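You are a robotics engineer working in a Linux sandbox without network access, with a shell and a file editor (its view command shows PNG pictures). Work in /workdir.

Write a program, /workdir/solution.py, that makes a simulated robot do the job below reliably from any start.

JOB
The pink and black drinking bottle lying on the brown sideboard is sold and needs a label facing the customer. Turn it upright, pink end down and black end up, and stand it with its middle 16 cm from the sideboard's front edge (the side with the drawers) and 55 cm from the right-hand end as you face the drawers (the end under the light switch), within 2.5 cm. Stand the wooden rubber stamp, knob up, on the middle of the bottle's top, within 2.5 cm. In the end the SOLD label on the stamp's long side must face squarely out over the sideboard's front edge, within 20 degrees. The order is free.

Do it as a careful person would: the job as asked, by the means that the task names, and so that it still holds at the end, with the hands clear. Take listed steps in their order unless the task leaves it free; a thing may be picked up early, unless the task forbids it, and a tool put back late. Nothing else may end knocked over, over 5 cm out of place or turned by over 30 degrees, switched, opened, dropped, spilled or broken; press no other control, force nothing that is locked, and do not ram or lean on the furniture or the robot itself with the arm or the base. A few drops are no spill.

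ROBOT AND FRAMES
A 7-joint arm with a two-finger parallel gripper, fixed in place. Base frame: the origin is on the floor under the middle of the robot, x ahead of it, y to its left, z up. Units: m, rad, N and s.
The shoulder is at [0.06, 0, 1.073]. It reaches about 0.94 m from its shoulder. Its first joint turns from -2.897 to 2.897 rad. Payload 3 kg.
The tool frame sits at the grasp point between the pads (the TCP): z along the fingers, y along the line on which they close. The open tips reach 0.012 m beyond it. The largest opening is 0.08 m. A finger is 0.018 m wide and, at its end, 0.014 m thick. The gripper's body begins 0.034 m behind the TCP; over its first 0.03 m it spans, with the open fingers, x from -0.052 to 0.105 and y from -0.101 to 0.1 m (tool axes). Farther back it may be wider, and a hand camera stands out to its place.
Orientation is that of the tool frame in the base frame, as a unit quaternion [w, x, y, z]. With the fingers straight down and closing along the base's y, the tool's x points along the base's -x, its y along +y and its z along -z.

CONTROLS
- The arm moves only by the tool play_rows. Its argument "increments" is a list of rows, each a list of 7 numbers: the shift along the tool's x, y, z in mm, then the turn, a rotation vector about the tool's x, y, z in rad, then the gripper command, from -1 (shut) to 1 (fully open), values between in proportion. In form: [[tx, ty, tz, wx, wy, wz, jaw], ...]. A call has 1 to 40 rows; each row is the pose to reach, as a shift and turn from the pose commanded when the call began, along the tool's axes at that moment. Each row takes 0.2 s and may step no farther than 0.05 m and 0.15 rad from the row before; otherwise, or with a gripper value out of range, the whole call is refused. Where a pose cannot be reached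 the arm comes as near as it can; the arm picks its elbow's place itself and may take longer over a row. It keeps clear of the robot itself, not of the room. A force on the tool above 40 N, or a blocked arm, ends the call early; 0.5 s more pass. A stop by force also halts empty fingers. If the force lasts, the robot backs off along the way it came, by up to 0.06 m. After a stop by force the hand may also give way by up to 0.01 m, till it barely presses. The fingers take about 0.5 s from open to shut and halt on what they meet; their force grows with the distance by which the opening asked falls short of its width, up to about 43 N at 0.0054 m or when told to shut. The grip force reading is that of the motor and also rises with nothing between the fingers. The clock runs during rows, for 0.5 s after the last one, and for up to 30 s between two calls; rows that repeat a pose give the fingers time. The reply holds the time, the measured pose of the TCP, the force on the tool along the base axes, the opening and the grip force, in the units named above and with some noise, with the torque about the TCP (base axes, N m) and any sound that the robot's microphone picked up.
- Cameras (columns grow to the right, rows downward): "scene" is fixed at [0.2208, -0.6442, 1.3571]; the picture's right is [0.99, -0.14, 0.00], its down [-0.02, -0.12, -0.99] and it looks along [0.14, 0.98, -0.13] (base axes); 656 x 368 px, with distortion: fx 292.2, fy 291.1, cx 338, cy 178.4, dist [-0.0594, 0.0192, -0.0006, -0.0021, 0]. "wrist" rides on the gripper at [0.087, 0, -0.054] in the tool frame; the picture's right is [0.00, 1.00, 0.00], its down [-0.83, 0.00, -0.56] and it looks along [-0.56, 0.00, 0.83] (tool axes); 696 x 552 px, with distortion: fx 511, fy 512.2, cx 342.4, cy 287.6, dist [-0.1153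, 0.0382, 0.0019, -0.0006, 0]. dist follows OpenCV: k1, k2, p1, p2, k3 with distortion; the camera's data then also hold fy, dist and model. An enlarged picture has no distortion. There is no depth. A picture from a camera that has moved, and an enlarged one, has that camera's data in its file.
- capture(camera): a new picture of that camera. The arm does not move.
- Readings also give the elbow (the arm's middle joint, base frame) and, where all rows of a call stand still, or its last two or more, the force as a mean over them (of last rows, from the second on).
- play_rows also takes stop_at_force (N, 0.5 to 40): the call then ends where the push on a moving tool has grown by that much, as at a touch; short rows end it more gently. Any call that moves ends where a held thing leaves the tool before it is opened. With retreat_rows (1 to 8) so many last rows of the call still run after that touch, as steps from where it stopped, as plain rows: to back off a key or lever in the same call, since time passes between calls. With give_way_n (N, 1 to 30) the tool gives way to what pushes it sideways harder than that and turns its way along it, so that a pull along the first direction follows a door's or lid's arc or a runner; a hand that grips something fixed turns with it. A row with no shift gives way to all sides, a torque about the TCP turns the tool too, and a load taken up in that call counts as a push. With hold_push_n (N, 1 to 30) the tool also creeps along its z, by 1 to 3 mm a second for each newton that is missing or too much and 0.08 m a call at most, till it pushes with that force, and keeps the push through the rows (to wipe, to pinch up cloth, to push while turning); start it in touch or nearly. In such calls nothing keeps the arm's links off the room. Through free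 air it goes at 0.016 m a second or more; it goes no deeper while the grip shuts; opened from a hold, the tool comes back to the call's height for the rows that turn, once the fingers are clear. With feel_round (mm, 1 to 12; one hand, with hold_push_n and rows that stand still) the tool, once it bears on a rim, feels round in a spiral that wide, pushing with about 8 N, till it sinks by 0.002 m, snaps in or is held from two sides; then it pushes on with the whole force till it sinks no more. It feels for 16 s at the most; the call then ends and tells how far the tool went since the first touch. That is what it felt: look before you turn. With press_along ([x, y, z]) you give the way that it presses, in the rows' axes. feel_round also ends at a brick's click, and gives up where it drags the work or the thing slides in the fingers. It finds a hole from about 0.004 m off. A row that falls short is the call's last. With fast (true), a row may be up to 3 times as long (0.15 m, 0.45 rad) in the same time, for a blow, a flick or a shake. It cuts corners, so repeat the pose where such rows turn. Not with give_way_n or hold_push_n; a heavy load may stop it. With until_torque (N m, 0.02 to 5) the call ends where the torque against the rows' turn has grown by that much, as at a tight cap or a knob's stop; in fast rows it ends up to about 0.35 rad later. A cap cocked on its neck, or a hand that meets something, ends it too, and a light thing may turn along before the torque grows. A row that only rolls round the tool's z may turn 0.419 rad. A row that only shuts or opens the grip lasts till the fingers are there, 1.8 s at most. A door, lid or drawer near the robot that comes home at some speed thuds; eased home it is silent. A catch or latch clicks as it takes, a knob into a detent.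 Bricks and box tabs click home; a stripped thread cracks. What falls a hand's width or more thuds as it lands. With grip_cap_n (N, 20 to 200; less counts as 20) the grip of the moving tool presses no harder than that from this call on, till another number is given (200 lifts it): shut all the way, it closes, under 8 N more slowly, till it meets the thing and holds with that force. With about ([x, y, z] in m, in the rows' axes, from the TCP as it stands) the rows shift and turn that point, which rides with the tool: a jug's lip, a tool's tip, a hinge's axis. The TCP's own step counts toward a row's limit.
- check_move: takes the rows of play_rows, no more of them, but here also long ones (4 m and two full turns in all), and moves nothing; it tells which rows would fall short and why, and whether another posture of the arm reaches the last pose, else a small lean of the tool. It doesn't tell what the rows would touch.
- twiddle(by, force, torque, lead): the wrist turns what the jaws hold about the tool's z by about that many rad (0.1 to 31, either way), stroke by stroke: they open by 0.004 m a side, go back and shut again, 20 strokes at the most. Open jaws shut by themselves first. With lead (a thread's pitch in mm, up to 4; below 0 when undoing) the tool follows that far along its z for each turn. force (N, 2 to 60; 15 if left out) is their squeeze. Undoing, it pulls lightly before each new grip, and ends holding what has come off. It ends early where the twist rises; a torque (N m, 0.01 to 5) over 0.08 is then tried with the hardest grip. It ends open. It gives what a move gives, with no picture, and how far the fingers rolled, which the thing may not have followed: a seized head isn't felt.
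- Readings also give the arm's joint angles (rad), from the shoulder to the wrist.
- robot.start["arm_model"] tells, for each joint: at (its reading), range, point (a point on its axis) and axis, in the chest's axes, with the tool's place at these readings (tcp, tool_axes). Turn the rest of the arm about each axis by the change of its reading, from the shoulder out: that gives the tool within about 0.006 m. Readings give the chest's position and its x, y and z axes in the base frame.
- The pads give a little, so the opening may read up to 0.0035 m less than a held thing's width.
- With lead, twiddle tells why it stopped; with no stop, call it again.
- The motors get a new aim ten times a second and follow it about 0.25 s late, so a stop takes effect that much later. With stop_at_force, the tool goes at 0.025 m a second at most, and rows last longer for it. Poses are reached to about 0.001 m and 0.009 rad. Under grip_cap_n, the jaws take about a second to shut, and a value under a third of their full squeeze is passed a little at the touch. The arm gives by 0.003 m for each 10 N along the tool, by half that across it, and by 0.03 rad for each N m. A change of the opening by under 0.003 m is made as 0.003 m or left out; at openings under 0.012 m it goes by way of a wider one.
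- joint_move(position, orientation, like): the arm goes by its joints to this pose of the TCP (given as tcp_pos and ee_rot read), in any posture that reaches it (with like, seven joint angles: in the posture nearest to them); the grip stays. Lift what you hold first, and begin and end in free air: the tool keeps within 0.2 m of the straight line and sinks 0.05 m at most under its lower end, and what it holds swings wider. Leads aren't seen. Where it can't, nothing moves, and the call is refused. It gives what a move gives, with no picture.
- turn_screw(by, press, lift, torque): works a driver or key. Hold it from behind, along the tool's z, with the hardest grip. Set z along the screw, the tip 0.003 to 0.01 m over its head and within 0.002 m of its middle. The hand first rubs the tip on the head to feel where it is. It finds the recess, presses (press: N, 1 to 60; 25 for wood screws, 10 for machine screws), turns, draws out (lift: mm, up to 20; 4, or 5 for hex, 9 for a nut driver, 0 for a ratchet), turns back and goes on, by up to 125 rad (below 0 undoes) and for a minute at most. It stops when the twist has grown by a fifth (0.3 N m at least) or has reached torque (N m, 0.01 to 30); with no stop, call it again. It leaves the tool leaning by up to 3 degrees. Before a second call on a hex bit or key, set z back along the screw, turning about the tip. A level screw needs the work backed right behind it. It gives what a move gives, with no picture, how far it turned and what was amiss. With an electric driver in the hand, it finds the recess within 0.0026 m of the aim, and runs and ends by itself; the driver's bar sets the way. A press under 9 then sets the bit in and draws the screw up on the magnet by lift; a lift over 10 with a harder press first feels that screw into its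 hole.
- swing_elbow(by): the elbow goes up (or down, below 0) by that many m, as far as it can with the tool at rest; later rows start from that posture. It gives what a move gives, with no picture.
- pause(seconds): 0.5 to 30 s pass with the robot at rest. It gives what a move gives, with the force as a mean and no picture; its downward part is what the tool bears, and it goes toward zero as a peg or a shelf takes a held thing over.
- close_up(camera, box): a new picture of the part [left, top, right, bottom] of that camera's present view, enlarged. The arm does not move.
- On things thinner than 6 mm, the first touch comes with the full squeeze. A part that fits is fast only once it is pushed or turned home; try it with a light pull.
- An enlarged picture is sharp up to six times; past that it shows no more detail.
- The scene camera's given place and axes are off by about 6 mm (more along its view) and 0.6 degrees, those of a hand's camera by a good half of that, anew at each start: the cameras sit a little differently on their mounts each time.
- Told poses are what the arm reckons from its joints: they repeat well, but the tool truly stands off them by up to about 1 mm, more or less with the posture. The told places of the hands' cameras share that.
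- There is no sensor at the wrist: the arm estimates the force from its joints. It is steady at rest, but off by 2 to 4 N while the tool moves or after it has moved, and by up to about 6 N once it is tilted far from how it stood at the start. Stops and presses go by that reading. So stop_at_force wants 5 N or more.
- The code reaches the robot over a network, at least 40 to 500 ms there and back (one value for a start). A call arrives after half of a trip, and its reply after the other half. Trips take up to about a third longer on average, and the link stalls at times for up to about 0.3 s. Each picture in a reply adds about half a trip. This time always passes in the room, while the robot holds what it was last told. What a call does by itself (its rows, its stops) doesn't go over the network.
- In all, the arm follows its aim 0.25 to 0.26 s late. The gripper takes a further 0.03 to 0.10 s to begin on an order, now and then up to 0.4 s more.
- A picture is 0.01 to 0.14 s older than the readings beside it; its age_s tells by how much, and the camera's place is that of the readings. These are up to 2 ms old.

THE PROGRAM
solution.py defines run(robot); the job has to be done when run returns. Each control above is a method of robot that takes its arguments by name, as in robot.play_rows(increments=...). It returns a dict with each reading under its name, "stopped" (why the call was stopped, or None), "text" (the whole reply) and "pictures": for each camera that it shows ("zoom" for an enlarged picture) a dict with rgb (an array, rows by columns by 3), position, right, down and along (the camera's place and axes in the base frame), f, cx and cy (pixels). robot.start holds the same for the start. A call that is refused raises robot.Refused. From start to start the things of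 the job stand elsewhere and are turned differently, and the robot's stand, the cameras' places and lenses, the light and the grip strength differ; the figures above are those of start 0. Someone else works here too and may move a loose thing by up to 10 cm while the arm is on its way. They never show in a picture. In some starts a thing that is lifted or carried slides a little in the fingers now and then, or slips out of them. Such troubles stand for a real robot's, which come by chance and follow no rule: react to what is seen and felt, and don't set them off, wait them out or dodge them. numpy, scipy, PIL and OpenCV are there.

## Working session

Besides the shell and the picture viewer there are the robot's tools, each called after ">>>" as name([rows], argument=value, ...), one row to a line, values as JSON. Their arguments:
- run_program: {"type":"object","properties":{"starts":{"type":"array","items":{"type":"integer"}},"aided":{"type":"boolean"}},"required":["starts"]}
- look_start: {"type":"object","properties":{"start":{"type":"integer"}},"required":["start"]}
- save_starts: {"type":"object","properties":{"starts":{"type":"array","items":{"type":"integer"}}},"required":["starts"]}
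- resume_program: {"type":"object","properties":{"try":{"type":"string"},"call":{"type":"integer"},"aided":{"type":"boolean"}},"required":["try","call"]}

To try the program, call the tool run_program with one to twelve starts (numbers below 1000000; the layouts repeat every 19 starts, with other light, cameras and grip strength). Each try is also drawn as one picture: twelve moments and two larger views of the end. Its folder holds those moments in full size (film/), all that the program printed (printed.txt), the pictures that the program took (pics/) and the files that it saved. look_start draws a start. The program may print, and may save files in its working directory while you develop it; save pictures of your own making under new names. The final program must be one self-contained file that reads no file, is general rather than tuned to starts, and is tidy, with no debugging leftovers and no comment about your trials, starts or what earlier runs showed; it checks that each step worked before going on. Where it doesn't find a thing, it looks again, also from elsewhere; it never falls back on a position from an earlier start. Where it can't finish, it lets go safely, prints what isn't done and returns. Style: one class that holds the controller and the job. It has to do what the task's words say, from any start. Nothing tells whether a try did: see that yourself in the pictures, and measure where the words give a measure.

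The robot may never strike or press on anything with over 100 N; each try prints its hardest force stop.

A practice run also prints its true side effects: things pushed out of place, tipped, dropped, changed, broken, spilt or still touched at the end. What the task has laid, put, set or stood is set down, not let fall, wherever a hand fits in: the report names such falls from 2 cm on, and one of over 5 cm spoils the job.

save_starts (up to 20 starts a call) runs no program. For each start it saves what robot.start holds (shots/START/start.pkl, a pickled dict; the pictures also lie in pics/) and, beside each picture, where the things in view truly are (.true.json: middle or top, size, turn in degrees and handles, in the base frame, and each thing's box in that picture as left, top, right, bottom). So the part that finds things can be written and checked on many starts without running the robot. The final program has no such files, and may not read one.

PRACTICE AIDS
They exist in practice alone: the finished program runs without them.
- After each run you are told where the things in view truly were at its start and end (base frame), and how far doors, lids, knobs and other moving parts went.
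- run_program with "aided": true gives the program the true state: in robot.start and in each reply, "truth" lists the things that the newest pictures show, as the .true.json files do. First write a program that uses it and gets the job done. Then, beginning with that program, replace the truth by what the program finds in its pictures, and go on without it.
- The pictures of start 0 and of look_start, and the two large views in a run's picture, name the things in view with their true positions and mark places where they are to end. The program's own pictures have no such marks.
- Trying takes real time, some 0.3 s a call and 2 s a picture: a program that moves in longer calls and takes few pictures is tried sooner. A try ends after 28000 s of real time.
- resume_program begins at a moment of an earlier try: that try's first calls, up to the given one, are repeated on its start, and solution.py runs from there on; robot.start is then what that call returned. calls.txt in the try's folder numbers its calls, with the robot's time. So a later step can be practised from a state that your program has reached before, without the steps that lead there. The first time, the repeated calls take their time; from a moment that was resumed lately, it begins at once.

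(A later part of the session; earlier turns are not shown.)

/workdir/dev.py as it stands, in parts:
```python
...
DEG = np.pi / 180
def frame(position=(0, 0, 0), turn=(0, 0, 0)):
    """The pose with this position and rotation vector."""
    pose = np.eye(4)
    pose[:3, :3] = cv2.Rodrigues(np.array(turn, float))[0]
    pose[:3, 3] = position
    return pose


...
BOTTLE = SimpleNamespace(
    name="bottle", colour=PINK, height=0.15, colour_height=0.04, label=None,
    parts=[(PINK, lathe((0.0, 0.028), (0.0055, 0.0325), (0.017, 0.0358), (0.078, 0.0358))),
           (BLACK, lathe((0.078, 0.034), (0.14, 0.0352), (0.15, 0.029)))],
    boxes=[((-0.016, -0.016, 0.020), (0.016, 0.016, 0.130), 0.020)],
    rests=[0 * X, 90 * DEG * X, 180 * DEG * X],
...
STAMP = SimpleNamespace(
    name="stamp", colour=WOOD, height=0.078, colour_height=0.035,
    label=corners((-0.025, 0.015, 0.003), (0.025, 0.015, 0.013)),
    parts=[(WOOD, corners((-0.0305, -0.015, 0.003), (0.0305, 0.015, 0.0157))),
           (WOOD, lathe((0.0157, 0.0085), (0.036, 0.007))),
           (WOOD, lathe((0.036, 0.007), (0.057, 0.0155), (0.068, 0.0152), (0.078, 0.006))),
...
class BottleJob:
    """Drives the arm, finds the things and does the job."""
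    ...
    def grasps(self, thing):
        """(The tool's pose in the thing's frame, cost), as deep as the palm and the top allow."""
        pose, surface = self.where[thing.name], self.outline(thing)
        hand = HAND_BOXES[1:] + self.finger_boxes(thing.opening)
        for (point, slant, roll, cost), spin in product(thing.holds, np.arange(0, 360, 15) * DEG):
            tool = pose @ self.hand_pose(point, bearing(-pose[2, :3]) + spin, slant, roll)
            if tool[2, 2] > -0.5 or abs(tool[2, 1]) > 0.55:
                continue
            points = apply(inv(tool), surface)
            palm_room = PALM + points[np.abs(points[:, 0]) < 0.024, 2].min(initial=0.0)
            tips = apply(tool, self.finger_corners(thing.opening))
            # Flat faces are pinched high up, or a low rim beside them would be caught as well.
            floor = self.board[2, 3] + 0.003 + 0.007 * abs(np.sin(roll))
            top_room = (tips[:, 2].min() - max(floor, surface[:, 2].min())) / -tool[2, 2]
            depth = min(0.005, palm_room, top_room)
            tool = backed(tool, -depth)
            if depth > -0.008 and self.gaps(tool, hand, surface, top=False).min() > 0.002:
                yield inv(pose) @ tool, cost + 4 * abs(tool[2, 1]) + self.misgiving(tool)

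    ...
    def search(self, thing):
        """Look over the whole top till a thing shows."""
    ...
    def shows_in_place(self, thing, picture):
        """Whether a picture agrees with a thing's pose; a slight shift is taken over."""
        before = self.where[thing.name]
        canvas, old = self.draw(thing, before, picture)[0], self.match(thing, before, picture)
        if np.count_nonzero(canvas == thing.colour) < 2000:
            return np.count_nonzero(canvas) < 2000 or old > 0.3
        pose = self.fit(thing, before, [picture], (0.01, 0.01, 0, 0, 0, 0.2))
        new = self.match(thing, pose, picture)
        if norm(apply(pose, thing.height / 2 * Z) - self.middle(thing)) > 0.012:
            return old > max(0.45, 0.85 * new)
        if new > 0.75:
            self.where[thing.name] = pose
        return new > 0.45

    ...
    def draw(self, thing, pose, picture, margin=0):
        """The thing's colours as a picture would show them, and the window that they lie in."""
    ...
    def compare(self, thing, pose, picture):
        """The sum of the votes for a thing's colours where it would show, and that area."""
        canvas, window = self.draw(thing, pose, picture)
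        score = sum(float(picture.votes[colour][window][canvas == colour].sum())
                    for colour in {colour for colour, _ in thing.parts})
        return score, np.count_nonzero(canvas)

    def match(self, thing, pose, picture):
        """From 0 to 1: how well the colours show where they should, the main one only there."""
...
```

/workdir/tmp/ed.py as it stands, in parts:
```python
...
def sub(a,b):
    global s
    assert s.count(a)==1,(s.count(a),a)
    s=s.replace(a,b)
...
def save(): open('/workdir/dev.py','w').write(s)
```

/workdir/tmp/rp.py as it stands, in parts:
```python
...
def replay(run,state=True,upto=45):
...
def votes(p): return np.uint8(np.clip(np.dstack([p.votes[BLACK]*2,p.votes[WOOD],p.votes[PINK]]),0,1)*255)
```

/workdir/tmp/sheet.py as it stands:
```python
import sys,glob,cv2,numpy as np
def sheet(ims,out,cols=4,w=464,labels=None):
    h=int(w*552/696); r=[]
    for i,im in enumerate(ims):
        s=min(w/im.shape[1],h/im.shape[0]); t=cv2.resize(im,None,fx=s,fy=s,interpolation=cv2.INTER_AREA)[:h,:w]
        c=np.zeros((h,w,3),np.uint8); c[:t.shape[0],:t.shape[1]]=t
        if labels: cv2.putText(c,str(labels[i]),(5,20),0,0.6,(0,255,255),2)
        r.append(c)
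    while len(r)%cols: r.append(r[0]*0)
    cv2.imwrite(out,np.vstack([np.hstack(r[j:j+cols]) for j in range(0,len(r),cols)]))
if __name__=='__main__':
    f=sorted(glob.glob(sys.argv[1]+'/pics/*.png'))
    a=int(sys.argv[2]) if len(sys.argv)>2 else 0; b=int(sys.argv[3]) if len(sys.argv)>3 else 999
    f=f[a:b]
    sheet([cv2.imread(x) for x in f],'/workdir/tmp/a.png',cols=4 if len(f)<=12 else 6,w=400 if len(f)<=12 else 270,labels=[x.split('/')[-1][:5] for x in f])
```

View /workdir/tmp/view_46.png

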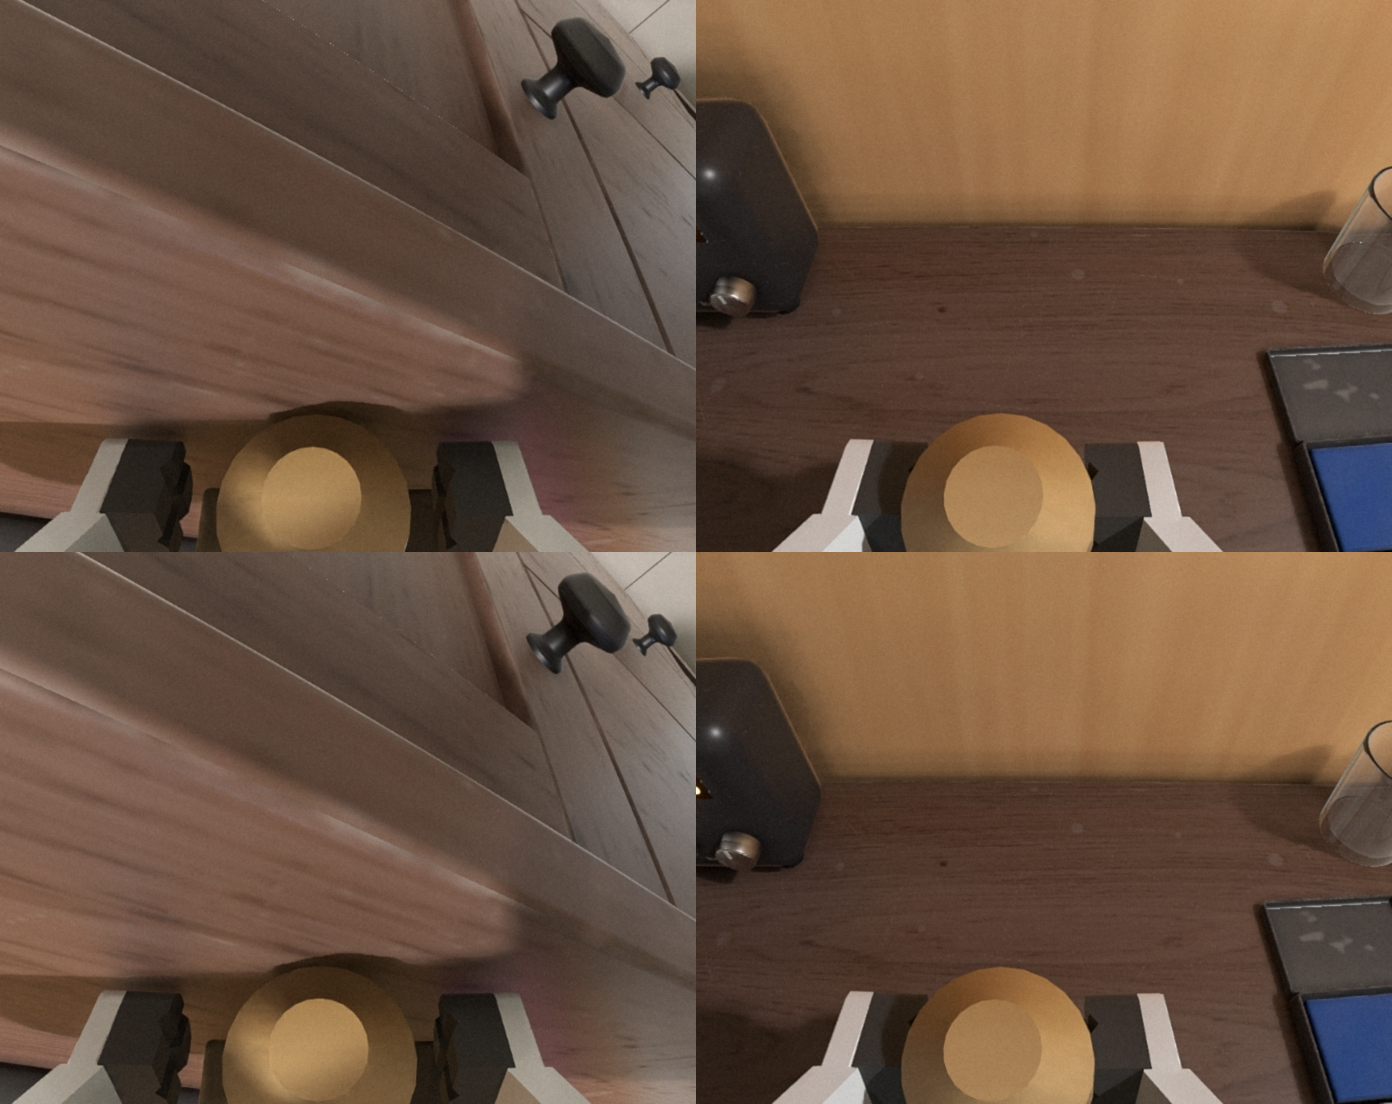

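```bash
cd /workdir && cp dev.py tmp/dev_v7.py && cat tmp/rp.py | head -60; echo -----; cat tmp/sim.py | head -80; echo ----; cat tmp/ed.py; ls runs/*/rec.pkl | wc -l; ls runs/*/rec.pkl | cut -d/ -f2 | cut -d_ -f1 | sort | uniq -c; df -h /workdir | tail -1; nproc
```

```text
import sys,pickle,time,importlib,glob; sys.path.insert(0,'/workdir'); sys.path.insert(0,'/workdir/tmp')
from dev import *
from sheet import sheet
np.set_printoptions(suppress=True,linewidth=200)
U=np.array([1,-1,0])/2**.5;V=np.array([1,1,0])/2**.5
class Fake:
    Refused=ValueError
    def __init__(s,start): s.start=start
def replay(run,state=True,upto=45):
    st,calls=pickle.load(open('/workdir/runs/'+run+'/rec.pkl','rb')); j=BottleJob(Fake(st)); P=[]; T={t['name']:t for t in st.get('truth',[])}
    for i,(n,kw,o) in enumerate(calls):
        if o is None: continue
        T.update({t['name']:t for t in o.get('truth',[])})
        if n=='capture':
            if len(P)>=upto: break
            s=o['pictures']['wrist']; p=j.develop(s); p.call=i+1; p.truth=dict(T); p.reading=j.reading; p.shot=s
            p.rgb=cv2.undistort(np.asarray(s['rgb']),p.matrix,np.array(s['dist'])); P.append(p)
        elif n!='check_move' and 'tcp_pos' in o: j.reading=o
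    if state:
        j.mount,j.board,j.depth,j.clutter,j.where=pickle.load(open('/workdir/runs/'+run+'/state.pkl','rb'))
        for p in P: j.blank_wall(p)
    return j,P
def votes(p): return np.uint8(np.clip(np.dstack([p.votes[BLACK]*2,p.votes[WOOD],p.votes[PINK]]),0,1)*255)
-----
"""replay an unaided run from its saved pictures with a kinematic stand-in for the robot"""
import sys,pickle,json,glob,time; sys.path.insert(0,'/workdir'); sys.path.insert(0,'/workdir/tmp')
import dev
from dev import *
np.set_printoptions(suppress=True,linewidth=200)
class Out(BaseException): pass
class Sim:
    Refused=ValueError
    def __init__(s,run,start):
        s.start=start; s.files=sorted(glob.glob(f'/workdir/runs/{run}/pics/*_wrist.png'))[1:]; s.k=0
        s.r=dict(start); s.j=None
        w=start['pictures']['wrist']; told=frame(w['position']); told[:3,:3]=np.c_[w['right'],w['down'],w['along']]
        q=start['ee_rot']; s.seat=inv(frame(start['tcp_pos'],Rotation.from_quat([*q[1:],q[0]]).as_rotvec()))@told
    def put(s,T,q):
        x,y,z,w=Rotation.from_matrix(T[:3,:3]).as_quat()
        s.r=dict(s.r,tcp_pos=list(T[:3,3]),ee_rot=[w,x,y,z],stopped=None); s.r['joint angles']=list(q); return s.r
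    def joint_move(s,position,orientation,like):
        return s.put(frame(position,Rotation.from_quat([*orientation[1:],orientation[0]]).as_rotvec()),like)
    def play_rows(s,increments,**k):
        a=np.array(increments[-1]); T=s.j.tool()@frame(a[:3]/1000,a[3:6]); s.r=dict(s.r,grip_width=(a[6]+1)*0.04)
        return s.put(T,s.j.solve([T],[s.j.joints()])[0][0])
    def capture(s,camera):
        if s.k>=len(s.files): raise Out
        f=s.files[s.k]; s.k+=1; d=json.load(open(f[:-3]+'json')); d['rgb']=cv2.imread(f)[...,::-1].copy()
        told=frame(d['position']); told[:3,:3]=np.c_[d['right'],d['down'],d['along']]
        T=told@inv(s.seat); off=norm(T[:3,3]-s.j.tool()[:3,3])
        if off>0.01: print('   (picture',s.k,'is off by %.3f)'%off)
        s.j.reading=s.put(T,s.j.solve([T],[s.j.joints()])[0][0]); s.shot=d
        return {'pictures':{'wrist':d}}
def make(run,start):
    r=Sim(run,start); j=BottleJob(r); r.j=j; return r,j
----
s=open('/workdir/dev.py').read()
def sub(a,b):
    global s
    assert s.count(a)==1,(s.count(a),a)
    s=s.replace(a,b)
def section(start,end,new):
    global s
    i=s.index(start); k=s.index(end,i); s=s[:i]+new+s[k:]
def save(): open('/workdir/dev.py','w').write(s)
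63
      2 012
     12 013
      4 014
      4 015
      6 016
      6 017
     12 018
      1 020
      2 022
      4 025
      3 026
      7 027
/dev/vda        252G  7.8G   74G  10% /
2
```

```bash
cd /workdir && python3 - <<'E'
exec(open('tmp/ed.py').read())
sub("""        canvas, old = self.draw(thing, before, picture)[0], self.match(thing, before, picture)
        if np.count_nonzero(canvas == thing.colour) < 2000:
            return np.count_nonzero(canvas) < 2000 or old > 0.3
""","""        canvas, window = self.draw(thing, before, picture)
        visible = canvas[picture.votes[thing.colour][window] != 0]
        old = self.match(thing, before, picture)
        if np.count_nonzero(visible == thing.colour) < 2000:
            return np.count_nonzero(visible) < 2000 or old > 0.3
""")
sub("floor = self.board[2, 3] + 0.003 + 0.007 * abs(np.sin(roll))","floor = self.board[2, 3] + 0.005 + 0.005 * abs(np.sin(roll))")
save()
E
cat > tmp/t_still.py <<'E'
import sys,re,glob,importlib.util; sys.path.insert(0,'/workdir/tmp')
from rp import *
sp=importlib.util.spec_from_file_location('v7','/workdir/tmp/dev_v7.py'); v7=importlib.util.module_from_spec(sp); sp.loader.exec_module(v7)
rng=np.random.default_rng(0)
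for run in sys.argv[1:]:
    log=open(f'/workdir/runs/{run}/log.txt').read().splitlines()
    try: j,P=replay(run,upto=60)
    except Exception as e: print(run,'skip',e); continue
    for l in log:
        m=re.search(r'still_there (\w+) (bottle|stamp) \[([^\]]*)\] tilt (\d+) yaw (-?\d+).* pic (\d+)',l)
        if not m: continue
        was,name,mid,tilt,yaw,k=m.groups(); mid=np.array(mid.split(),float); k=int(k); tilt=int(tilt); yaw=int(yaw)
        if k>len(P): continue
        th=BOTTLE if name=='bottle' else STAMP
        if tilt>10 and name=='stamp': continue
        if tilt>10:
            pose=None; best=-1e18
            for s in (0,180):
                q=frame(turn=(yaw+s)*DEG*Z)@frame(turn=90*DEG*X); q[:3,3]=mid-th.height/2*q[:3,2]
                sc=j.compare(th,q,P[k-1])[0]
                if sc>best: best,pose=sc,q
            for s in (90,270):
                q=frame(turn=(yaw+s)*DEG*Z)@frame(turn=90*DEG*X); q[:3,3]=mid-th.height/2*q[:3,2]
                sc=j.compare(th,q,P[k-1])[0]
                if sc>best: best,pose=sc,q
        else: pose=frame(mid-th.height/2*Z,(yaw+90+90)*DEG*Z)
        p=P[k-1]; r=[]
        for f,t in ((v7.BottleJob.shows_in_place,th),(BottleJob.shows_in_place,th)):
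            j.where[name]=pose.copy(); r.append(bool(f(j,t,p)))
        c,w=j.draw(th,pose,p); v=c[p.votes[th.colour][w]!=0]
        print(run,k,name,tilt,'was',was,'old/new',r,'area',np.count_nonzero(c==th.colour),np.count_nonzero(c),'visible',np.count_nonzero(v==th.colour),np.count_nonzero(v),'DIFF' if r[0]!=r[1] else '',flush=True)
E
(python3 tmp/t_still.py $(ls -d runs/018_*/rec.pkl runs/017_*/rec.pkl| cut -d/ -f2) > tmp/still_a.txt 2>&1 &
python3 tmp/t_still.py $(ls -d runs/02*/rec.pkl | cut -d/ -f2) > tmp/still_b.txt 2>&1; wait); cat tmp/still_a.txt tmp/still_b.txt | wc -l; cat tmp/still_a.txt | head -60; grep -h "DIFF\|False\|skip\|Error" tmp/still_a.txt tmp/still_b.txt
```

```text
208
017_start15 12 bottle 90 was True old/new [True, True] area 20355 87846 visible 20355 87846 
017_start15 13 bottle 90 was True old/new [True, True] area 65021 209359 visible 65021 201772 
017_start15 18 stamp 0 was True old/new [True, True] area 26442 26442 visible 26442 26442 
017_start15 19 stamp 0 was True old/new [True, True] area 48067 48067 visible 47564 47564 
017_start15 20 bottle 0 was True old/new [True, True] area 5104 48089 visible 5104 37317 
017_start16 13 bottle 90 was True old/new [True, True] area 22282 83262 visible 22282 83262 
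017_start16 14 bottle 90 was True old/new [True, True] area 65688 194260 visible 65688 190220 
017_start16 20 bottle 90 was True old/new [True, True] area 22634 83292 visible 22634 83292 
017_start16 21 bottle 90 was True old/new [True, True] area 66871 193361 visible 66871 189366 
017_start16 27 stamp 0 was True old/new [True, True] area 21982 21982 visible 21982 21982 
017_start16 28 stamp 0 was True old/new [True, True] area 40941 40941 visible 40941 40941 
017_start16 29 bottle 0 was True old/new [True, True] area 4813 44793 visible 4813 32393 
017_start17 13 bottle 90 was True old/new [True, True] area 20953 84393 visible 20953 84393 
017_start17 14 bottle 90 was True old/new [True, True] area 66939 198074 visible 66939 192985 
017_start17 19 stamp 0 was True old/new [True, True] area 28129 32282 visible 28129 32282 
017_start17 20 stamp 0 was True old/new [True, True] area 44826 57079 visible 33951 46204 
017_start17 26 stamp 0 was True old/new [True, True] area 26027 26027 visible 26027 26027 
017_start17 27 stamp 0 was True old/new [True, True] area 47993 48029 visible 47753 47789 
017_start17 33 stamp 0 was True old/new [True, True] area 23259 24101 visible 23259 24101 
017_start17 34 stamp 0 was True old/new [True, True] area 43688 46059 visible 43683 46054 
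017_start17 40 stamp 0 was True old/new [True, True] area 23249 24015 visible 23249 24015 
017_start17 41 stamp 0 was True old/new [True, True] area 42603 44918 visible 42569 44884 
017_start17 47 stamp 0 was True old/new [True, True] area 23126 23855 visible 23126 23855 
017_start17 48 stamp 0 was True old/new [True, True] area 43147 45509 visible 43095 45457 
017_start17 54 stamp 0 was True old/new [True, True] area 23261 24019 visible 23261 24019 
017_start17 55 stamp 0 was True old/new [True, True] area 42883 45153 visible 42876 45146 
017_start19 12 bottle 90 was True old/new [True, True] area 20233 84957 visible 20233 84957 
017_start19 13 bottle 90 was True old/new [True, True] area 65658 202362 visible 65658 196404 
017_start19 19 bottle 90 was True old/new [True, True] area 19188 83879 visible 19188 83879 
017_start19 20 bottle 90 was True old/new [True, True] area 65825 201625 visible 65825 196082 
017_start19 26 stamp 0 was True old/new [True, True] area 25191 26983 visible 25191 26983 
017_start19 27 stamp 0 was True old/new [True, True] area 43457 49294 visible 43376 49213 
017_start19 28 bottle 0 was True old/new [True, True] area 4791 46733 visible 4791 42468 
017_start20 13 bottle 90 was True old/new [True, True] area 24067 90153 visible 24067 90153 
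017_start20 14 bottle 90 was True old/new [True, True] area 81581 204076 visible 81581 197989 
017_start20 19 bottle 90 was True old/new [True, True] area 22838 89047 visible 22838 89047 
017_start20 20 bottle 90 was True old/new [True, True] area 80334 206363 visible 80334 199622 
017_start20 26 stamp 0 was True old/new [True, True] area 27412 29896 visible 27412 29896 
017_start20 27 stamp 0 was True old/new [True, True] area 37435 45338 visible 36638 44541 
017_start21 13 bottle 90 was True old/new [True, True] area 20582 82904 visible 20582 82904 
017_start21 14 bottle 90 was True old/new [True, True] area 64466 196842 visible 64466 192156 
017_start21 19 bottle 90 was True old/new [True, True] area 19876 81905 visible 19876 81905 
017_start21 20 bottle 90 was True old/new [True, True] area 64538 194984 visible 64538 190920 
017_start21 29 stamp 0 was True old/new [True, True] area 27859 27859 visible 27859 27859 
017_start21 30 stamp 0 was True old/new [True, True] area 48368 48409 visible 47899 47940 
017_start21 31 bottle 0 was True old/new [True, True] area 608 56571 visible 608 51189 
018_start20 13 bottle 90 was True old/new [True, True] area 24293 90759 visible 24293 90759 
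018_start20 14 bottle 90 was True old/new [True, True] area 81278 203984 visible 81278 197766 
018_start20 20 stamp 0 was True old/new [True, True] area 27542 29983 visible 27542 29983 
018_start20 21 stamp 0 was True old/new [True, True] area 37665 45611 visible 36878 44824 
018_start20 22 bottle 0 was True old/new [True, True] area 7703 60783 visible 7703 56224 
018_start31 12 bottle 90 was True old/new [True, True] area 22436 83417 visible 22436 83417 
018_start31 13 bottle 90 was True old/new [True, True] area 69910 187170 visible 69910 184880 
018_start31 19 stamp 0 was True old/new [True, True] area 23992 25880 visible 23992 25880 
018_start31 20 stamp 0 was True old/new [True, True] area 38998 45097 visible 38301 44400 
018_start31 21 bottle 0 was True old/new [True, True] area 5285 44938 visible 5285 41506 
018_start32 12 bottle 90 was True old/new [True, True] area 18825 83602 visible 18825 83602 
018_start32 13 bottle 90 was True old/new [True, True] area 65399 202597 visible 65399 195455 
018_start32 19 stamp 0 was True old/new [True, True] area 26621 26621 visible 26621 26621 
018_start32 20 stamp 0 was True old/new [True, True] area 49275 49275 visible 48049 48049 
026_start57 37 bottle 0 was False old/new [False, True] area 0 5893 visible 0 1402 DIFF
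026_start57 45 bottle 0 was True old/new [False, True] area 0 5901 visible 0 1558 DIFF
027_start46 45 bottle 0 was False old/new [False, True] area 0 11755 visible 0 19 DIFF
027_start46 55 bottle 0 was True old/new [False, True] area 0 11683 visible 0 6 DIFF
027_start50 34 bottle 0 was False old/new [False, False] area 0 26304 visible 0 12336 
027_start50 41 bottle 0 was True old/new [False, False] area 0 26942 visible 0 12928 
027_start58 35 bottle 0 was False old/new [False, True] area 0 14824 visible 0 181 DIFF
027_start58 42 bottle 0 was True old/new [False, True] area 0 14704 visible 0 65 DIFF
```

```bash
cd /workdir && python3 -m py_compile dev.py && diff tmp/dev_v7.py dev.py; md5sum solution.py tmp/dev_v6.py; python3 - <<'E'
import sys; sys.path.insert(0,'/workdir/tmp')
from rp import *
j,P=replay('027_start50',upto=45)
import re
log=open('runs/027_start50/log.txt').read().splitlines()
for l in log:
    if 'still_there' in l and 'bottle' in l: print(l)
p=P[33]
l=[l for l in log if 'still_there False bottle' in l][0]
mid=np.array(re.search(r'\[([^\]]*)\]',l).group(1).split(),float)
pose=frame(mid-0.075*Z)
c,w=j.draw(BOTTLE,pose,p)
img=p.rgb.copy(); m=np.zeros(img.shape[:2],np.uint8); m[w]=c
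cs,_=cv2.findContours(np.uint8(m>0),cv2.RETR_LIST,cv2.CHAIN_APPROX_NONE); cv2.drawContours(img,cs,-1,(0,255,0),1)
cs,_=cv2.findContours(p.clear,cv2.RETR_LIST,cv2.CHAIN_APPROX_NONE); cv2.drawContours(img,cs,-1,(255,0,0),1)
cv2.imwrite('tmp/view_50.png',np.hstack([img,votes(p)])[...,::-1])
E
```

```text
411c411
<             floor = self.board[2, 3] + 0.003 + 0.007 * abs(np.sin(roll))
---
>             floor = self.board[2, 3] + 0.005 + 0.005 * abs(np.sin(roll))
1148,1150c1148,1152
<         canvas, old = self.draw(thing, before, picture)[0], self.match(thing, before, picture)
<         if np.count_nonzero(canvas == thing.colour) < 2000:
<             return np.count_nonzero(canvas) < 2000 or old > 0.3
---
>         canvas, window = self.draw(thing, before, picture)
>         visible = canvas[picture.votes[thing.colour][window] != 0]
>         old = self.match(thing, before, picture)
>         if np.count_nonzero(visible == thing.colour) < 2000:
>             return np.count_nonzero(visible) < 2000 or old > 0.3
e40d71e166474ff518162446acb75ada  solution.py
e40d71e166474ff518162446acb75ada  tmp/dev_v6.py
  < still_there True bottle [0.313 0.639 0.839] tilt 90 yaw 135 err [-2. -1.  3.] truth tilt 90 yaw 135.0 m0.90 pic 12 cpu 0.1
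  < still_there True bottle [0.314 0.64  0.839] tilt 90 yaw 135 err [-1. -0.  3.] truth tilt 90 yaw 135.0 m0.95 pic 13 cpu 0.1
   < still_there False bottle [0.457 0.488 0.878] tilt 0 yaw -158 err [-0.  0.  3.] truth tilt 0 yaw 112.0 m0.00 pic 34 cpu 0.0
   < still_there True bottle [0.457 0.488 0.878] tilt 0 yaw 172 err [0. 0. 3.] truth tilt 0 yaw 112.0 m0.02 pic 41 cpu 0.0
```

View /workdir/tmp/view_50.png

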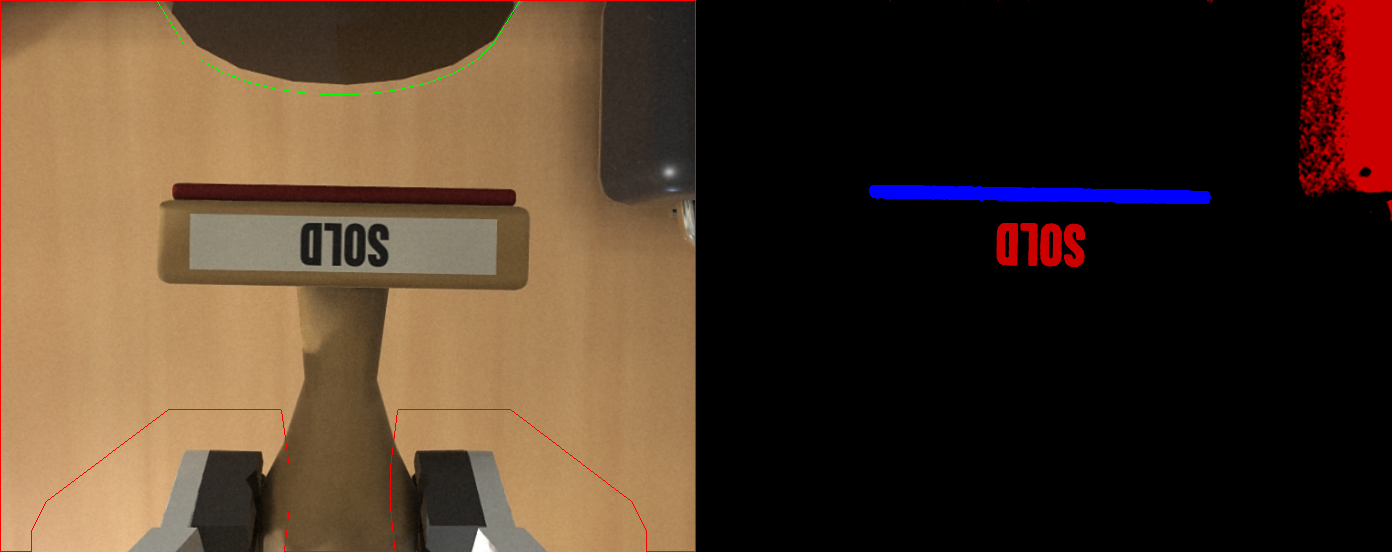

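```bash
cd /workdir && cp dev.py tmp/dev_v8.py && cp dev.py solution.py && python3 -m py_compile solution.py && awk 'length>100' solution.py | wc -l && grep -n "truth\|open(\|pickle\|print(" solution.py; md5sum solution.py
```

```text
0
168:            print(f"Not done: {'; '.join(self.faults()) or 'the last check'} ({trouble}).")
52e9dc8adc49699f9358ee1ec9c218a0  solution.py
```

>>> run_program(starts=[300,301,302,303,304,305,306,307,308,309,310,311])

```text
start 300: the program ran to its end; ended at 165 s after 109 calls; force stops 0; side effects: none; picture: runs/028_start300/film.png
truly, at the start (base frame, m): child flask middle [0.385, 0.711, 0.836], turned 135.0 degrees; sideboard top top [0.492, 0.676, 0.8], turned -45.0 degrees; rubber stamp middle [0.537, 0.397, 0.839], turned -115.0 degrees
truly, at the end (base frame, m): child flask middle [0.528, 0.557, 0.875], turned 95.0 degrees; sideboard top top [0.492, 0.676, 0.8], turned -45.0 degrees; rubber stamp middle [0.532, 0.557, 0.989], turned -45.0 degrees
truly, parts that move: light switch rocker turns from -7 (shut) to 7 (open) degrees: 7 at the start, 7 to 7 on the way, 7 at the end; second light switch rocker turns from -7 (shut) to 7 (open) degrees: 7 at the start, 7 to 7 on the way, 7 at the end; third light switch rocker turns from -7 (shut) to 7 (open) degrees: 7 at the start, 7 to 7 on the way, 7 at the end; radio tuning knob turns from 0 (shut) to 270 (open) degrees: 0 at the start, 0 to 0 on the way, 0 at the end; radio volume knob turns from 0 (shut) to 270 (open) degrees: 0 at the start, 0 to 0 on the way, 0 at the end; top sideboard drawer slides from 0 (shut) to 328 (open) mm: 0 at the start, 0 to 0 on the way, 0 at the end; rechargeable desk fan speed dial turns from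 0 (shut) to 120 (open) degrees: 0 at the start, 0 to 0 on the way, 0 at the end; rechargeable desk fan vanes turns from 0 (shut) to 180 (open) degrees: 0 at the start, 0 to 0 on the way, 0 at the end

start 301: the program ran to its end; ended at 173 s after 102 calls; force stops 0; side effects: none; picture: runs/028_start301/film.png
truly, at the start (base frame, m): child flask middle [0.315, 0.711, 0.836], turned 135.0 degrees; sideboard top top [0.421, 0.676, 0.8], turned -45.0 degrees; rubber stamp middle [0.564, 0.378, 0.839], turned -115.0 degrees
truly, at the end (base frame, m): child flask middle [0.456, 0.559, 0.875], turned 111.0 degrees; sideboard top top [0.421, 0.676, 0.8], turned -45.0 degrees; rubber stamp middle [0.458, 0.56, 0.989], turned -44.0 degrees
truly, parts that move: radio tuning knob turns from 0 (shut) to 270 (open) degrees: 0 at the start, 0 to 0 on the way, 0 at the end; radio volume knob turns from 0 (shut) to 270 (open) degrees: 0 at the start, 0 to 0 on the way, 0 at the end; top sideboard drawer slides from 0 (shut) to 328 (open) mm: 0 at the start, 0 to 0 on the way, 0 at the end; rechargeable desk fan speed dial turns from 0 (shut) to 120 (open) degrees: 0 at the start, 0 to 0 on the way, 0 at the end; rechargeable desk fan vanes turns from 0 (shut) to 180 (open) degrees: 0 at the start, 0 to 0 on the way, 0 at the end; right sideboard door turns from 0 (shut) to 108 (open) degrees: 0 at the start, 0 to 0 on the way, 0 at the end

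start 302: the program ran to its end; ended at 249 s after 158 calls; force stops 0; side effects: none; picture: runs/028_start302/film.png
truly, at the start (base frame, m): child flask middle [0.315, 0.711, 0.836], turned 135.0 degrees; sideboard top top [0.421, 0.676, 0.8], turned -45.0 degrees; rubber stamp middle [0.588, 0.334, 0.839], turned -115.0 degrees
truly, at the end (base frame, m): child flask middle [0.454, 0.553, 0.875], turned -27.0 degrees; sideboard top top [0.421, 0.676, 0.8], turned -45.0 degrees; rubber stamp middle [0.453, 0.554, 0.989], turned -45.0 degrees
truly, parts that move: light switch rocker turns from -7 (shut) to 7 (open) degrees: 7 at the start, 7 to 7 on the way, 7 at the end; second light switch rocker turns from -7 (shut) to 7 (open) degrees: 7 at the start, 7 to 7 on the way, 7 at the end; top sideboard drawer slides from 0 (shut) to 328 (open) mm: 0 at the start, 0 to 0 on the way, 0 at the end; rechargeable desk fan vanes turns from 0 (shut) to 180 (open) degrees: 0 at the start, 0 to 0 on the way, 0 at the end; rechargeable desk fan speed dial turns from 0 (shut) to 120 (open) degrees: 0 at the start, 0 to 0 on the way, 0 at the end; radio tuning knob turns from 0 (shut) to 270 (open) degrees: 0 at the start, 0 to 0 on the way, 0 at the end; radio volume knob turns from 0 (shut) to 270 (open) degrees: 0 at the start, 0 to 0 on the way, 0 at the end; right sideboard door turns from 0 (shut) to 108 (open) degrees: 0 at the start, 0 to 0 on the way, 0 at the end

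start 303: the program ran to its end; ended at 173 s after 105 calls; force stops 0; side effects: none; picture: runs/028_start303/film.png
truly, at the start (base frame, m): child flask middle [0.279, 0.675, 0.836], turned 135.0 degrees; sideboard top top [0.386, 0.641, 0.8], turned -45.0 degrees; rubber stamp middle [0.397, 0.356, 0.839], turned -115.0 degrees
truly, at the end (base frame, m): child flask middle [0.418, 0.525, 0.875], turned 127.0 degrees; sideboard top top [0.386, 0.641, 0.8], turned -45.0 degrees; rubber stamp middle [0.418, 0.525, 0.989], turned -45.0 degrees
truly, parts that move: radio tuning knob turns from 0 (shut) to 270 (open) degrees: 0 at the start, 0 to 0 on the way, 0 at the end; radio volume knob turns from 0 (shut) to 270 (open) degrees: 0 at the start, 0 to 0 on the way, 0 at the end; rechargeable desk fan speed dial turns from 0 (shut) to 120 (open) degrees: 0 at the start, 0 to 0 on the way, 0 at the end; rechargeable desk fan vanes turns from 0 (shut) to 180 (open) degrees: 0 at the start, 0 to 0 on the way, 0 at the end; top sideboard drawer slides from 0 (shut) to 328 (open) mm: 0 at the start, 0 to 0 on the way, 0 at the end

start 304: the program ran to its end; ended at 149 s after 98 calls; force stops 0; side effects: none; picture: runs/028_start304/film.png
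truly, at the start (base frame, m): child flask middle [0.35, 0.675, 0.836], turned 135.0 degrees; sideboard top top [0.457, 0.641, 0.8], turned -45.0 degrees; rubber stamp middle [0.734, 0.303, 0.839], turned -115.0 degrees
truly, at the end (base frame, m): child flask middle [0.49, 0.524, 0.875], turned 109.0 degrees; sideboard top top [0.457, 0.641, 0.8], turned -45.0 degrees; rubber stamp middle [0.49, 0.525, 0.989], turned -50.0 degrees
truly, parts that move: light switch rocker turns from -7 (shut) to 7 (open) degrees: 7 at the start, 7 to 7 on the way, 7 at the end; second light switch rocker turns from -7 (shut) to 7 (open) degrees: 7 at the start, 7 to 7 on the way, 7 at the end; third light switch rocker turns from -7 (shut) to 7 (open) degrees: 7 at the start, 7 to 7 on the way, 7 at the end; radio tuning knob turns from 0 (shut) to 270 (open) degrees: 0 at the start, 0 to 0 on the way, 0 at the end; radio volume knob turns from 0 (shut) to 270 (open) degrees: 0 at the start, 0 to 0 on the way, 0 at the end; top sideboard drawer slides from 0 (shut) to 328 (open) mm: 0 at the start, 0 to 0 on the way, 0 at the end; rechargeable desk fan speed dial turns from 0 (shut) to 120 (open) degrees: 0 at the start, 0 to 0 on the way, 0 at the end; rechargeable desk fan vanes turns from 0 (shut) to 180 (open) degrees: 0 at the start, 0 to 0 on the way, 0 at the end

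start 305: the program ran to its end; ended at 178 s after 104 calls; force stops 0; side effects: none; picture: runs/028_start305/film.png
truly, at the start (base frame, m): child flask middle [0.244, 0.711, 0.836], turned 135.0 degrees; sideboard top top [0.351, 0.676, 0.8], turned -45.0 degrees; rubber stamp middle [0.568, 0.245, 0.839], turned -115.0 degrees
truly, at the end (base frame, m): child flask middle [0.386, 0.558, 0.875], turned 126.0 degrees; sideboard top top [0.351, 0.676, 0.8], turned -45.0 degrees; rubber stamp middle [0.384, 0.558, 0.989], turned -44.0 degrees
truly, parts that move: rechargeable desk fan speed dial turns from 0 (shut) to 120 (open) degrees: 0 at the start, 0 to 0 on the way, 0 at the end; radio tuning knob turns from 0 (shut) to 270 (open) degrees: 0 at the start, 0 to 0 on the way, 0 at the end; radio volume knob turns from 0 (shut) to 270 (open) degrees: 0 at the start, 0 to 0 on the way, 0 at the end

start 306: the program ran to its end; ended at 172 s after 107 calls; force stops 0; side effects: none; picture: runs/028_start306/film.png
truly, at the start (base frame, m): child flask middle [0.385, 0.711, 0.836], turned 135.0 degrees; sideboard top top [0.492, 0.676, 0.8], turned -45.0 degrees; rubber stamp middle [0.569, 0.481, 0.839], turned -115.0 degrees
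truly, at the end (base frame, m): child flask middle [0.527, 0.559, 0.875], turned 81.0 degrees; sideboard top top [0.492, 0.676, 0.8], turned -45.0 degrees; rubber stamp middle [0.529, 0.559, 0.989], turned -46.0 degrees
truly, parts that move: light switch rocker turns from -7 (shut) to 7 (open) degrees: 7 at the start, 7 to 7 on the way, 7 at the end; second light switch rocker turns from -7 (shut) to 7 (open) degrees: 7 at the start, 7 to 7 on the way, 7 at the end; third light switch rocker turns from -7 (shut) to 7 (open) degrees: 7 at the start, 7 to 7 on the way, 7 at the end; radio tuning knob turns from 0 (shut) to 270 (open) degrees: 0 at the start, 0 to 0 on the way, 0 at the end; radio volume knob turns from 0 (shut) to 270 (open) degrees: 0 at the start, 0 to 0 on the way, 0 at the end; top sideboard drawer slides from 0 (shut) to 328 (open) mm: 0 at the start, 0 to 0 on the way, 0 at the end; second socket switch turns from -7 (shut) to 7 (open) degrees: 7 at the start, 7 to 7 on the way, 7 at the end; rechargeable desk fan vanes turns from 0 (shut) to 180 (open) degrees: 0 at the start, 0 to 0 on the way, 0 at the end

start 307: the program ran to its end; ended at 157 s after 103 calls; force stops 0; side effects: none; picture: runs/028_start307/film.png
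truly, at the start (base frame, m): child flask middle [0.279, 0.675, 0.836], turned 135.0 degrees; sideboard top top [0.386, 0.641, 0.8], turned -45.0 degrees; rubber stamp middle [0.551, 0.466, 0.839], turned -115.0 degrees
truly, at the end (base frame, m): child flask middle [0.423, 0.523, 0.875], turned 111.0 degrees; sideboard top top [0.386, 0.641, 0.8], turned -45.0 degrees; rubber stamp middle [0.423, 0.526, 0.989], turned -46.0 degrees
truly, parts that move: radio tuning knob turns from 0 (shut) to 270 (open) degrees: 0 at the start, 0 to 0 on the way, 0 at the end; radio volume knob turns from 0 (shut) to 270 (open) degrees: 0 at the start, 0 to 0 on the way, 0 at the end; top sideboard drawer slides from 0 (shut) to 328 (open) mm: 0 at the start, 0 to 0 on the way, 0 at the end

start 308: the program ran to its end; ended at 178 s after 100 calls; force stops 0; side effects: none; picture: runs/028_start308/film.png
truly, at the start (base frame, m): child flask middle [0.315, 0.711, 0.836], turned 135.0 degrees; sideboard top top [0.421, 0.676, 0.8], turned -45.0 degrees; rubber stamp middle [0.617, 0.3, 0.839], turned -115.0 degrees
truly, at the end (base frame, m): child flask middle [0.458, 0.559, 0.875], turned 111.0 degrees; sideboard top top [0.421, 0.676, 0.8], turned -45.0 degrees; rubber stamp middle [0.456, 0.559, 0.989], turned -45.0 degrees
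truly, parts that move: light switch rocker turns from -7 (shut) to 7 (open) degrees: 7 at the start, 7 to 7 on the way, 7 at the end; second light switch rocker turns from -7 (shut) to 7 (open) degrees: 7 at the start, 7 to 7 on the way, 7 at the end; third light switch rocker turns from -7 (shut) to 7 (open) degrees: 7 at the start, 7 to 7 on the way, 7 at the end; radio tuning knob turns from 0 (shut) to 270 (open) degrees: 0 at the start, 0 to 0 on the way, 0 at the end; radio volume knob turns from 0 (shut) to 270 (open) degrees: 0 at the start, 0 to 0 on the way, 0 at the end; top sideboard drawer slides from 0 (shut) to 328 (open) mm: 0 at the start, 0 to 0 on the way, 0 at the end; rechargeable desk fan speed dial turns from 0 (shut) to 120 (open) degrees: 0 at the start, 0 to 0 on the way, 0 at the end; rechargeable desk fan vanes turns from 0 (shut) to 180 (open) degrees: 0 at the start, 0 to 0 on the way, 0 at the end

start 309: the program ran to its end; ended at 191 s after 106 calls; force stops 0; side effects: none; picture: runs/028_start309/film.png
truly, at the start (base frame, m): child flask middle [0.315, 0.64, 0.836], turned 135.0 degrees; sideboard top top [0.421, 0.605, 0.8], turned -45.0 degrees; rubber stamp middle [0.515, 0.249, 0.839], turned -115.0 degrees; ink pad middle [0.679, 0.382, 0.808], turned -45.0 degrees; tall stick tin middle [0.757, 0.12, 0.895], turned 135.0 degrees
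truly, at the end (base frame, m): child flask middle [0.46, 0.49, 0.875], turned 112.0 degrees; sideboard top top [0.421, 0.605, 0.8], turned -45.0 degrees; rubber stamp middle [0.46, 0.493, 0.989], turned -46.0 degrees
truly, parts that move: radio tuning knob turns from 0 (shut) to 270 (open) degrees: 0 at the start, 0 to 0 on the way, 0 at the end; radio volume knob turns from 0 (shut) to 270 (open) degrees: 0 at the start, 0 to 0 on the way, 0 at the end; top sideboard drawer slides from 0 (shut) to 328 (open) mm: 0 at the start, 0 to 0 on the way, 0 at the end; rechargeable desk fan speed dial turns from 0 (shut) to 120 (open) degrees: 0 at the start, 0 to 0 on the way, 0 at the end; right sideboard door turns from 0 (shut) to 108 (open) degrees: 0 at the start, 0 to 0 on the way, 0 at the end

start 310: the program ran to its end; ended at 205 s after 110 calls; force stops 0; side effects: none; picture: runs/028_start310/film.png
truly, at the start (base frame, m): child flask middle [0.35, 0.746, 0.836], turned 135.0 degrees; sideboard top top [0.457, 0.711, 0.8], turned -45.0 degrees; rubber stamp middle [0.597, 0.563, 0.839], turned -115.0 degrees
truly, at the end (base frame, m): child flask middle [0.494, 0.593, 0.875], turned 112.0 degrees; sideboard top top [0.457, 0.711, 0.8], turned -45.0 degrees; rubber stamp middle [0.496, 0.595, 0.989], turned -46.0 degrees
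truly, parts that move: top sideboard drawer slides from 0 (shut) to 328 (open) mm: 0 at the start, 0 to 0 on the way, 0 at the end; radio tuning knob turns from 0 (shut) to 270 (open) degrees: 0 at the start, 0 to 0 on the way, 0 at the end; radio volume knob turns from 0 (shut) to 270 (open) degrees: 0 at the start, 0 to 0 on the way, 0 at the end

start 311: the program ran to its end; ended at 200 s after 99 calls; force stops 0; side effects: none; picture: runs/028_start311/film.png
truly, at the start (base frame, m): child flask middle [0.315, 0.711, 0.836], turned 135.0 degrees; sideboard top top [0.421, 0.676, 0.8], turned -45.0 degrees; rubber stamp middle [0.688, 0.309, 0.839], turned -115.0 degrees; tall stick tin middle [0.757, 0.191, 0.895], turned 135.0 degrees
truly, at the end (base frame, m): child flask middle [0.458, 0.559, 0.875], turned 112.0 degrees; sideboard top top [0.421, 0.676, 0.8], turned -45.0 degrees; rubber stamp middle [0.457, 0.559, 0.989], turned -45.0 degrees
truly, parts that move: radio tuning knob turns from 0 (shut) to 270 (open) degrees: 0 at the start, 0 to 0 on the way, 0 at the end; radio volume knob turns from 0 (shut) to 270 (open) degrees: 0 at the start, 0 to 0 on the way, 0 at the end; top sideboard drawer slides from 0 (shut) to 328 (open) mm: 0 at the start, 0 to 0 on the way, 0 at the end; right sideboard door turns from 0 (shut) to 108 (open) degrees: 0 at the start, 0 to 0 on the way, 0 at the end
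```

```bash
cd /workdir && md5sum solution.py dev.py && python3 - <<'E'
import numpy as np
R={300:((.492,.676),(.528,.557),(.532,.557),-45),301:((.421,.676),(.456,.559),(.458,.56),-44),302:((.421,.676),(.454,.553),(.453,.554),-45),
303:((.386,.641),(.418,.525),(.418,.525),-45),304:((.457,.641),(.49,.524),(.49,.525),-50),305:((.351,.676),(.386,.558),(.384,.558),-44),
306:((.492,.676),(.527,.559),(.529,.559),-46),307:((.386,.641),(.423,.523),(.423,.526),-46),308:((.421,.676),(.458,.559),(.456,.559),-45),
309:((.421,.605),(.46,.49),(.46,.493),-46),310:((.457,.711),(.494,.593),(.496,.595),-46),311:((.421,.676),(.458,.559),(.457,.559),-45)}
for k,(t,b,s,y) in R.items():
    g=np.add(t,(.038,-.117)); print(k,'bottle %.1f mm'%(1000*np.linalg.norm(b-g)),'stamp %.1f mm'%(1000*np.linalg.norm(np.subtract(s,b))),'label %d deg'%abs(y+45))
E
wc -c runs/028_*/printed.txt; cat runs/028_start302/calls.txt | awk '{printf "%s:%s:%s ", $1,$2,substr($4,1,5)} END{print ""}'
```

```text
52e9dc8adc49699f9358ee1ec9c218a0  solution.py
52e9dc8adc49699f9358ee1ec9c218a0  dev.py
300 bottle 2.8 mm stamp 4.0 mm label 0 deg
301 bottle 3.0 mm stamp 2.2 mm label 1 deg
302 bottle 7.8 mm stamp 1.4 mm label 0 deg
303 bottle 6.1 mm stamp 0.0 mm label 0 deg
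304 bottle 5.0 mm stamp 1.0 mm label 5 deg
305 bottle 3.2 mm stamp 2.0 mm label 1 deg
306 bottle 3.0 mm stamp 2.0 mm label 1 deg
307 bottle 1.4 mm stamp 3.0 mm label 1 deg
308 bottle 1.0 mm stamp 2.0 mm label 0 deg
309 bottle 2.2 mm stamp 3.0 mm label 1 deg
310 bottle 1.4 mm stamp 2.8 mm label 1 deg
311 bottle 1.0 mm stamp 1.0 mm label 0 deg
0 runs/028_start300/printed.txt
0 runs/028_start301/printed.txt
0 runs/028_start302/printed.txt
0 runs/028_start303/printed.txt
0 runs/028_start304/printed.txt
0 runs/028_start305/printed.txt
0 runs/028_start306/printed.txt
0 runs/028_start307/printed.txt
0 runs/028_start308/printed.txt
0 runs/028_start309/printed.txt
0 runs/028_start310/printed.txt
0 runs/028_start311/printed.txt
0 total
1:1.8:play_ 2:3.4:joint 3:4.9:joint 4:6.4:joint 5:6.5:captu 6:8.3:joint 7:8.4:captu 8:10.1:joint 9:10.3:captu 10:12.0:joint 11:12.1:captu 12:13.8:joint 13:13.9:captu 14:15.7:joint 15:15.8:captu 16:19.3:joint 17:20.8:joint 18:22.4:joint 19:23.9:joint 20:25.4:joint 21:27.1:joint 22:27.3:captu 23:30.0:joint 24:30.1:captu 25:31.8:joint 26:32.0:captu 27:33.8:joint 28:34.0:captu 29:35.8:joint 30:37.4:joint 31:38.9:joint 32:39.1:captu 33:59.3:play_ 34:61.2:joint 35:63.1:joint 36:63.2:captu 37:64.4:play_ 38:68.0:play_ 39:68.2:captu 40:69.4:play_ 41:70.9:play_ 42:72.3:joint 43:72.5:captu 44:74.3:play_ 45:77.7:play_ 46:78.7:play_ 47:81.1:play_ 48:82.2:play_ 49:84.1:joint 50:85.6:joint 51:85.8:captu 52:88.2:joint 53:88.3:captu 54:90.8:joint 55:92.3:joint 56:92.5:captu 57:94.9:joint 58:96.3:joint 59:96.5:captu 60:103.3:play_ 61:105.6:joint 62:107.2:joint 63:108.7:joint 64:108.9:captu 65:110.7:play_ 66:114.1:play_ 67:114.2:captu 68:115.4:play_ 69:116.9:play_ 70:118.0:joint 71:118.1:captu 72:120.2:play_ 73:123.0:play_ 74:124.0:play_ 75:126.4:play_ 76:127.5:play_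 77:130.0:joint 78:130.1:captu 79:132.7:joint 80:134.3:joint 81:134.4:captu 82:136.9:joint 83:139.1:joint 84:140.6:joint 85:140.7:captu 86:143.4:joint 87:145.6:joint 88:145.7:captu 89:149.4:play_ 90:150.4:joint 91:151.9:joint 92:153.3:joint 93:154.7:joint 94:156.0:joint 95:156.2:captu 96:157.3:play_ 97:161.0:play_ 98:161.1:captu 99:162.8:play_ 100:164.0:play_ 101:165.8:joint 102:167.2:joint 103:168.6:joint 104:170.1:joint 105:171.2:joint 106:171.3:captu 107:172.4:play_ 108:175.6:play_ 109:176.6:play_ 110:178.8:play_ 111:179.9:play_ 112:181.6:joint 113:183.0:joint 114:184.5:joint 115:185.9:joint 116:186.8:joint 117:186.9:captu 118:189.1:joint 119:190.6:joint 120:190.8:captu 121:193.4:joint 122:194.9:joint 123:196.3:joint 124:196.4:captu 125:198.9:joint 126:200.5:joint 127:200.6:captu 128:205.1:play_ 129:206.7:joint 130:206.8:captu 131:207.8:play_ 132:211.2:play_ 133:211.4:captu 134:212.6:play_ 135:214.0:play_ 136:215.8:joint 137:217.3:joint 138:219.2:joint 139:219.3:captu 140:221.2:play_ 141:224.6:play_ 142:225.6:play_ 143:228.1:play_ 144:229.1:play_ 145:231.2:joint 146:232.5:joint 147:232.7:captu 148:235.1:joint 149:236.6:joint 150:236.7:captu 151:239.2:joint 152:240.8:joint 153:240.9:captu 154:243.6:joint 155:245.1:joint 156:245.2:captu 157:247.9:joint 158:249.3:joint 
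```

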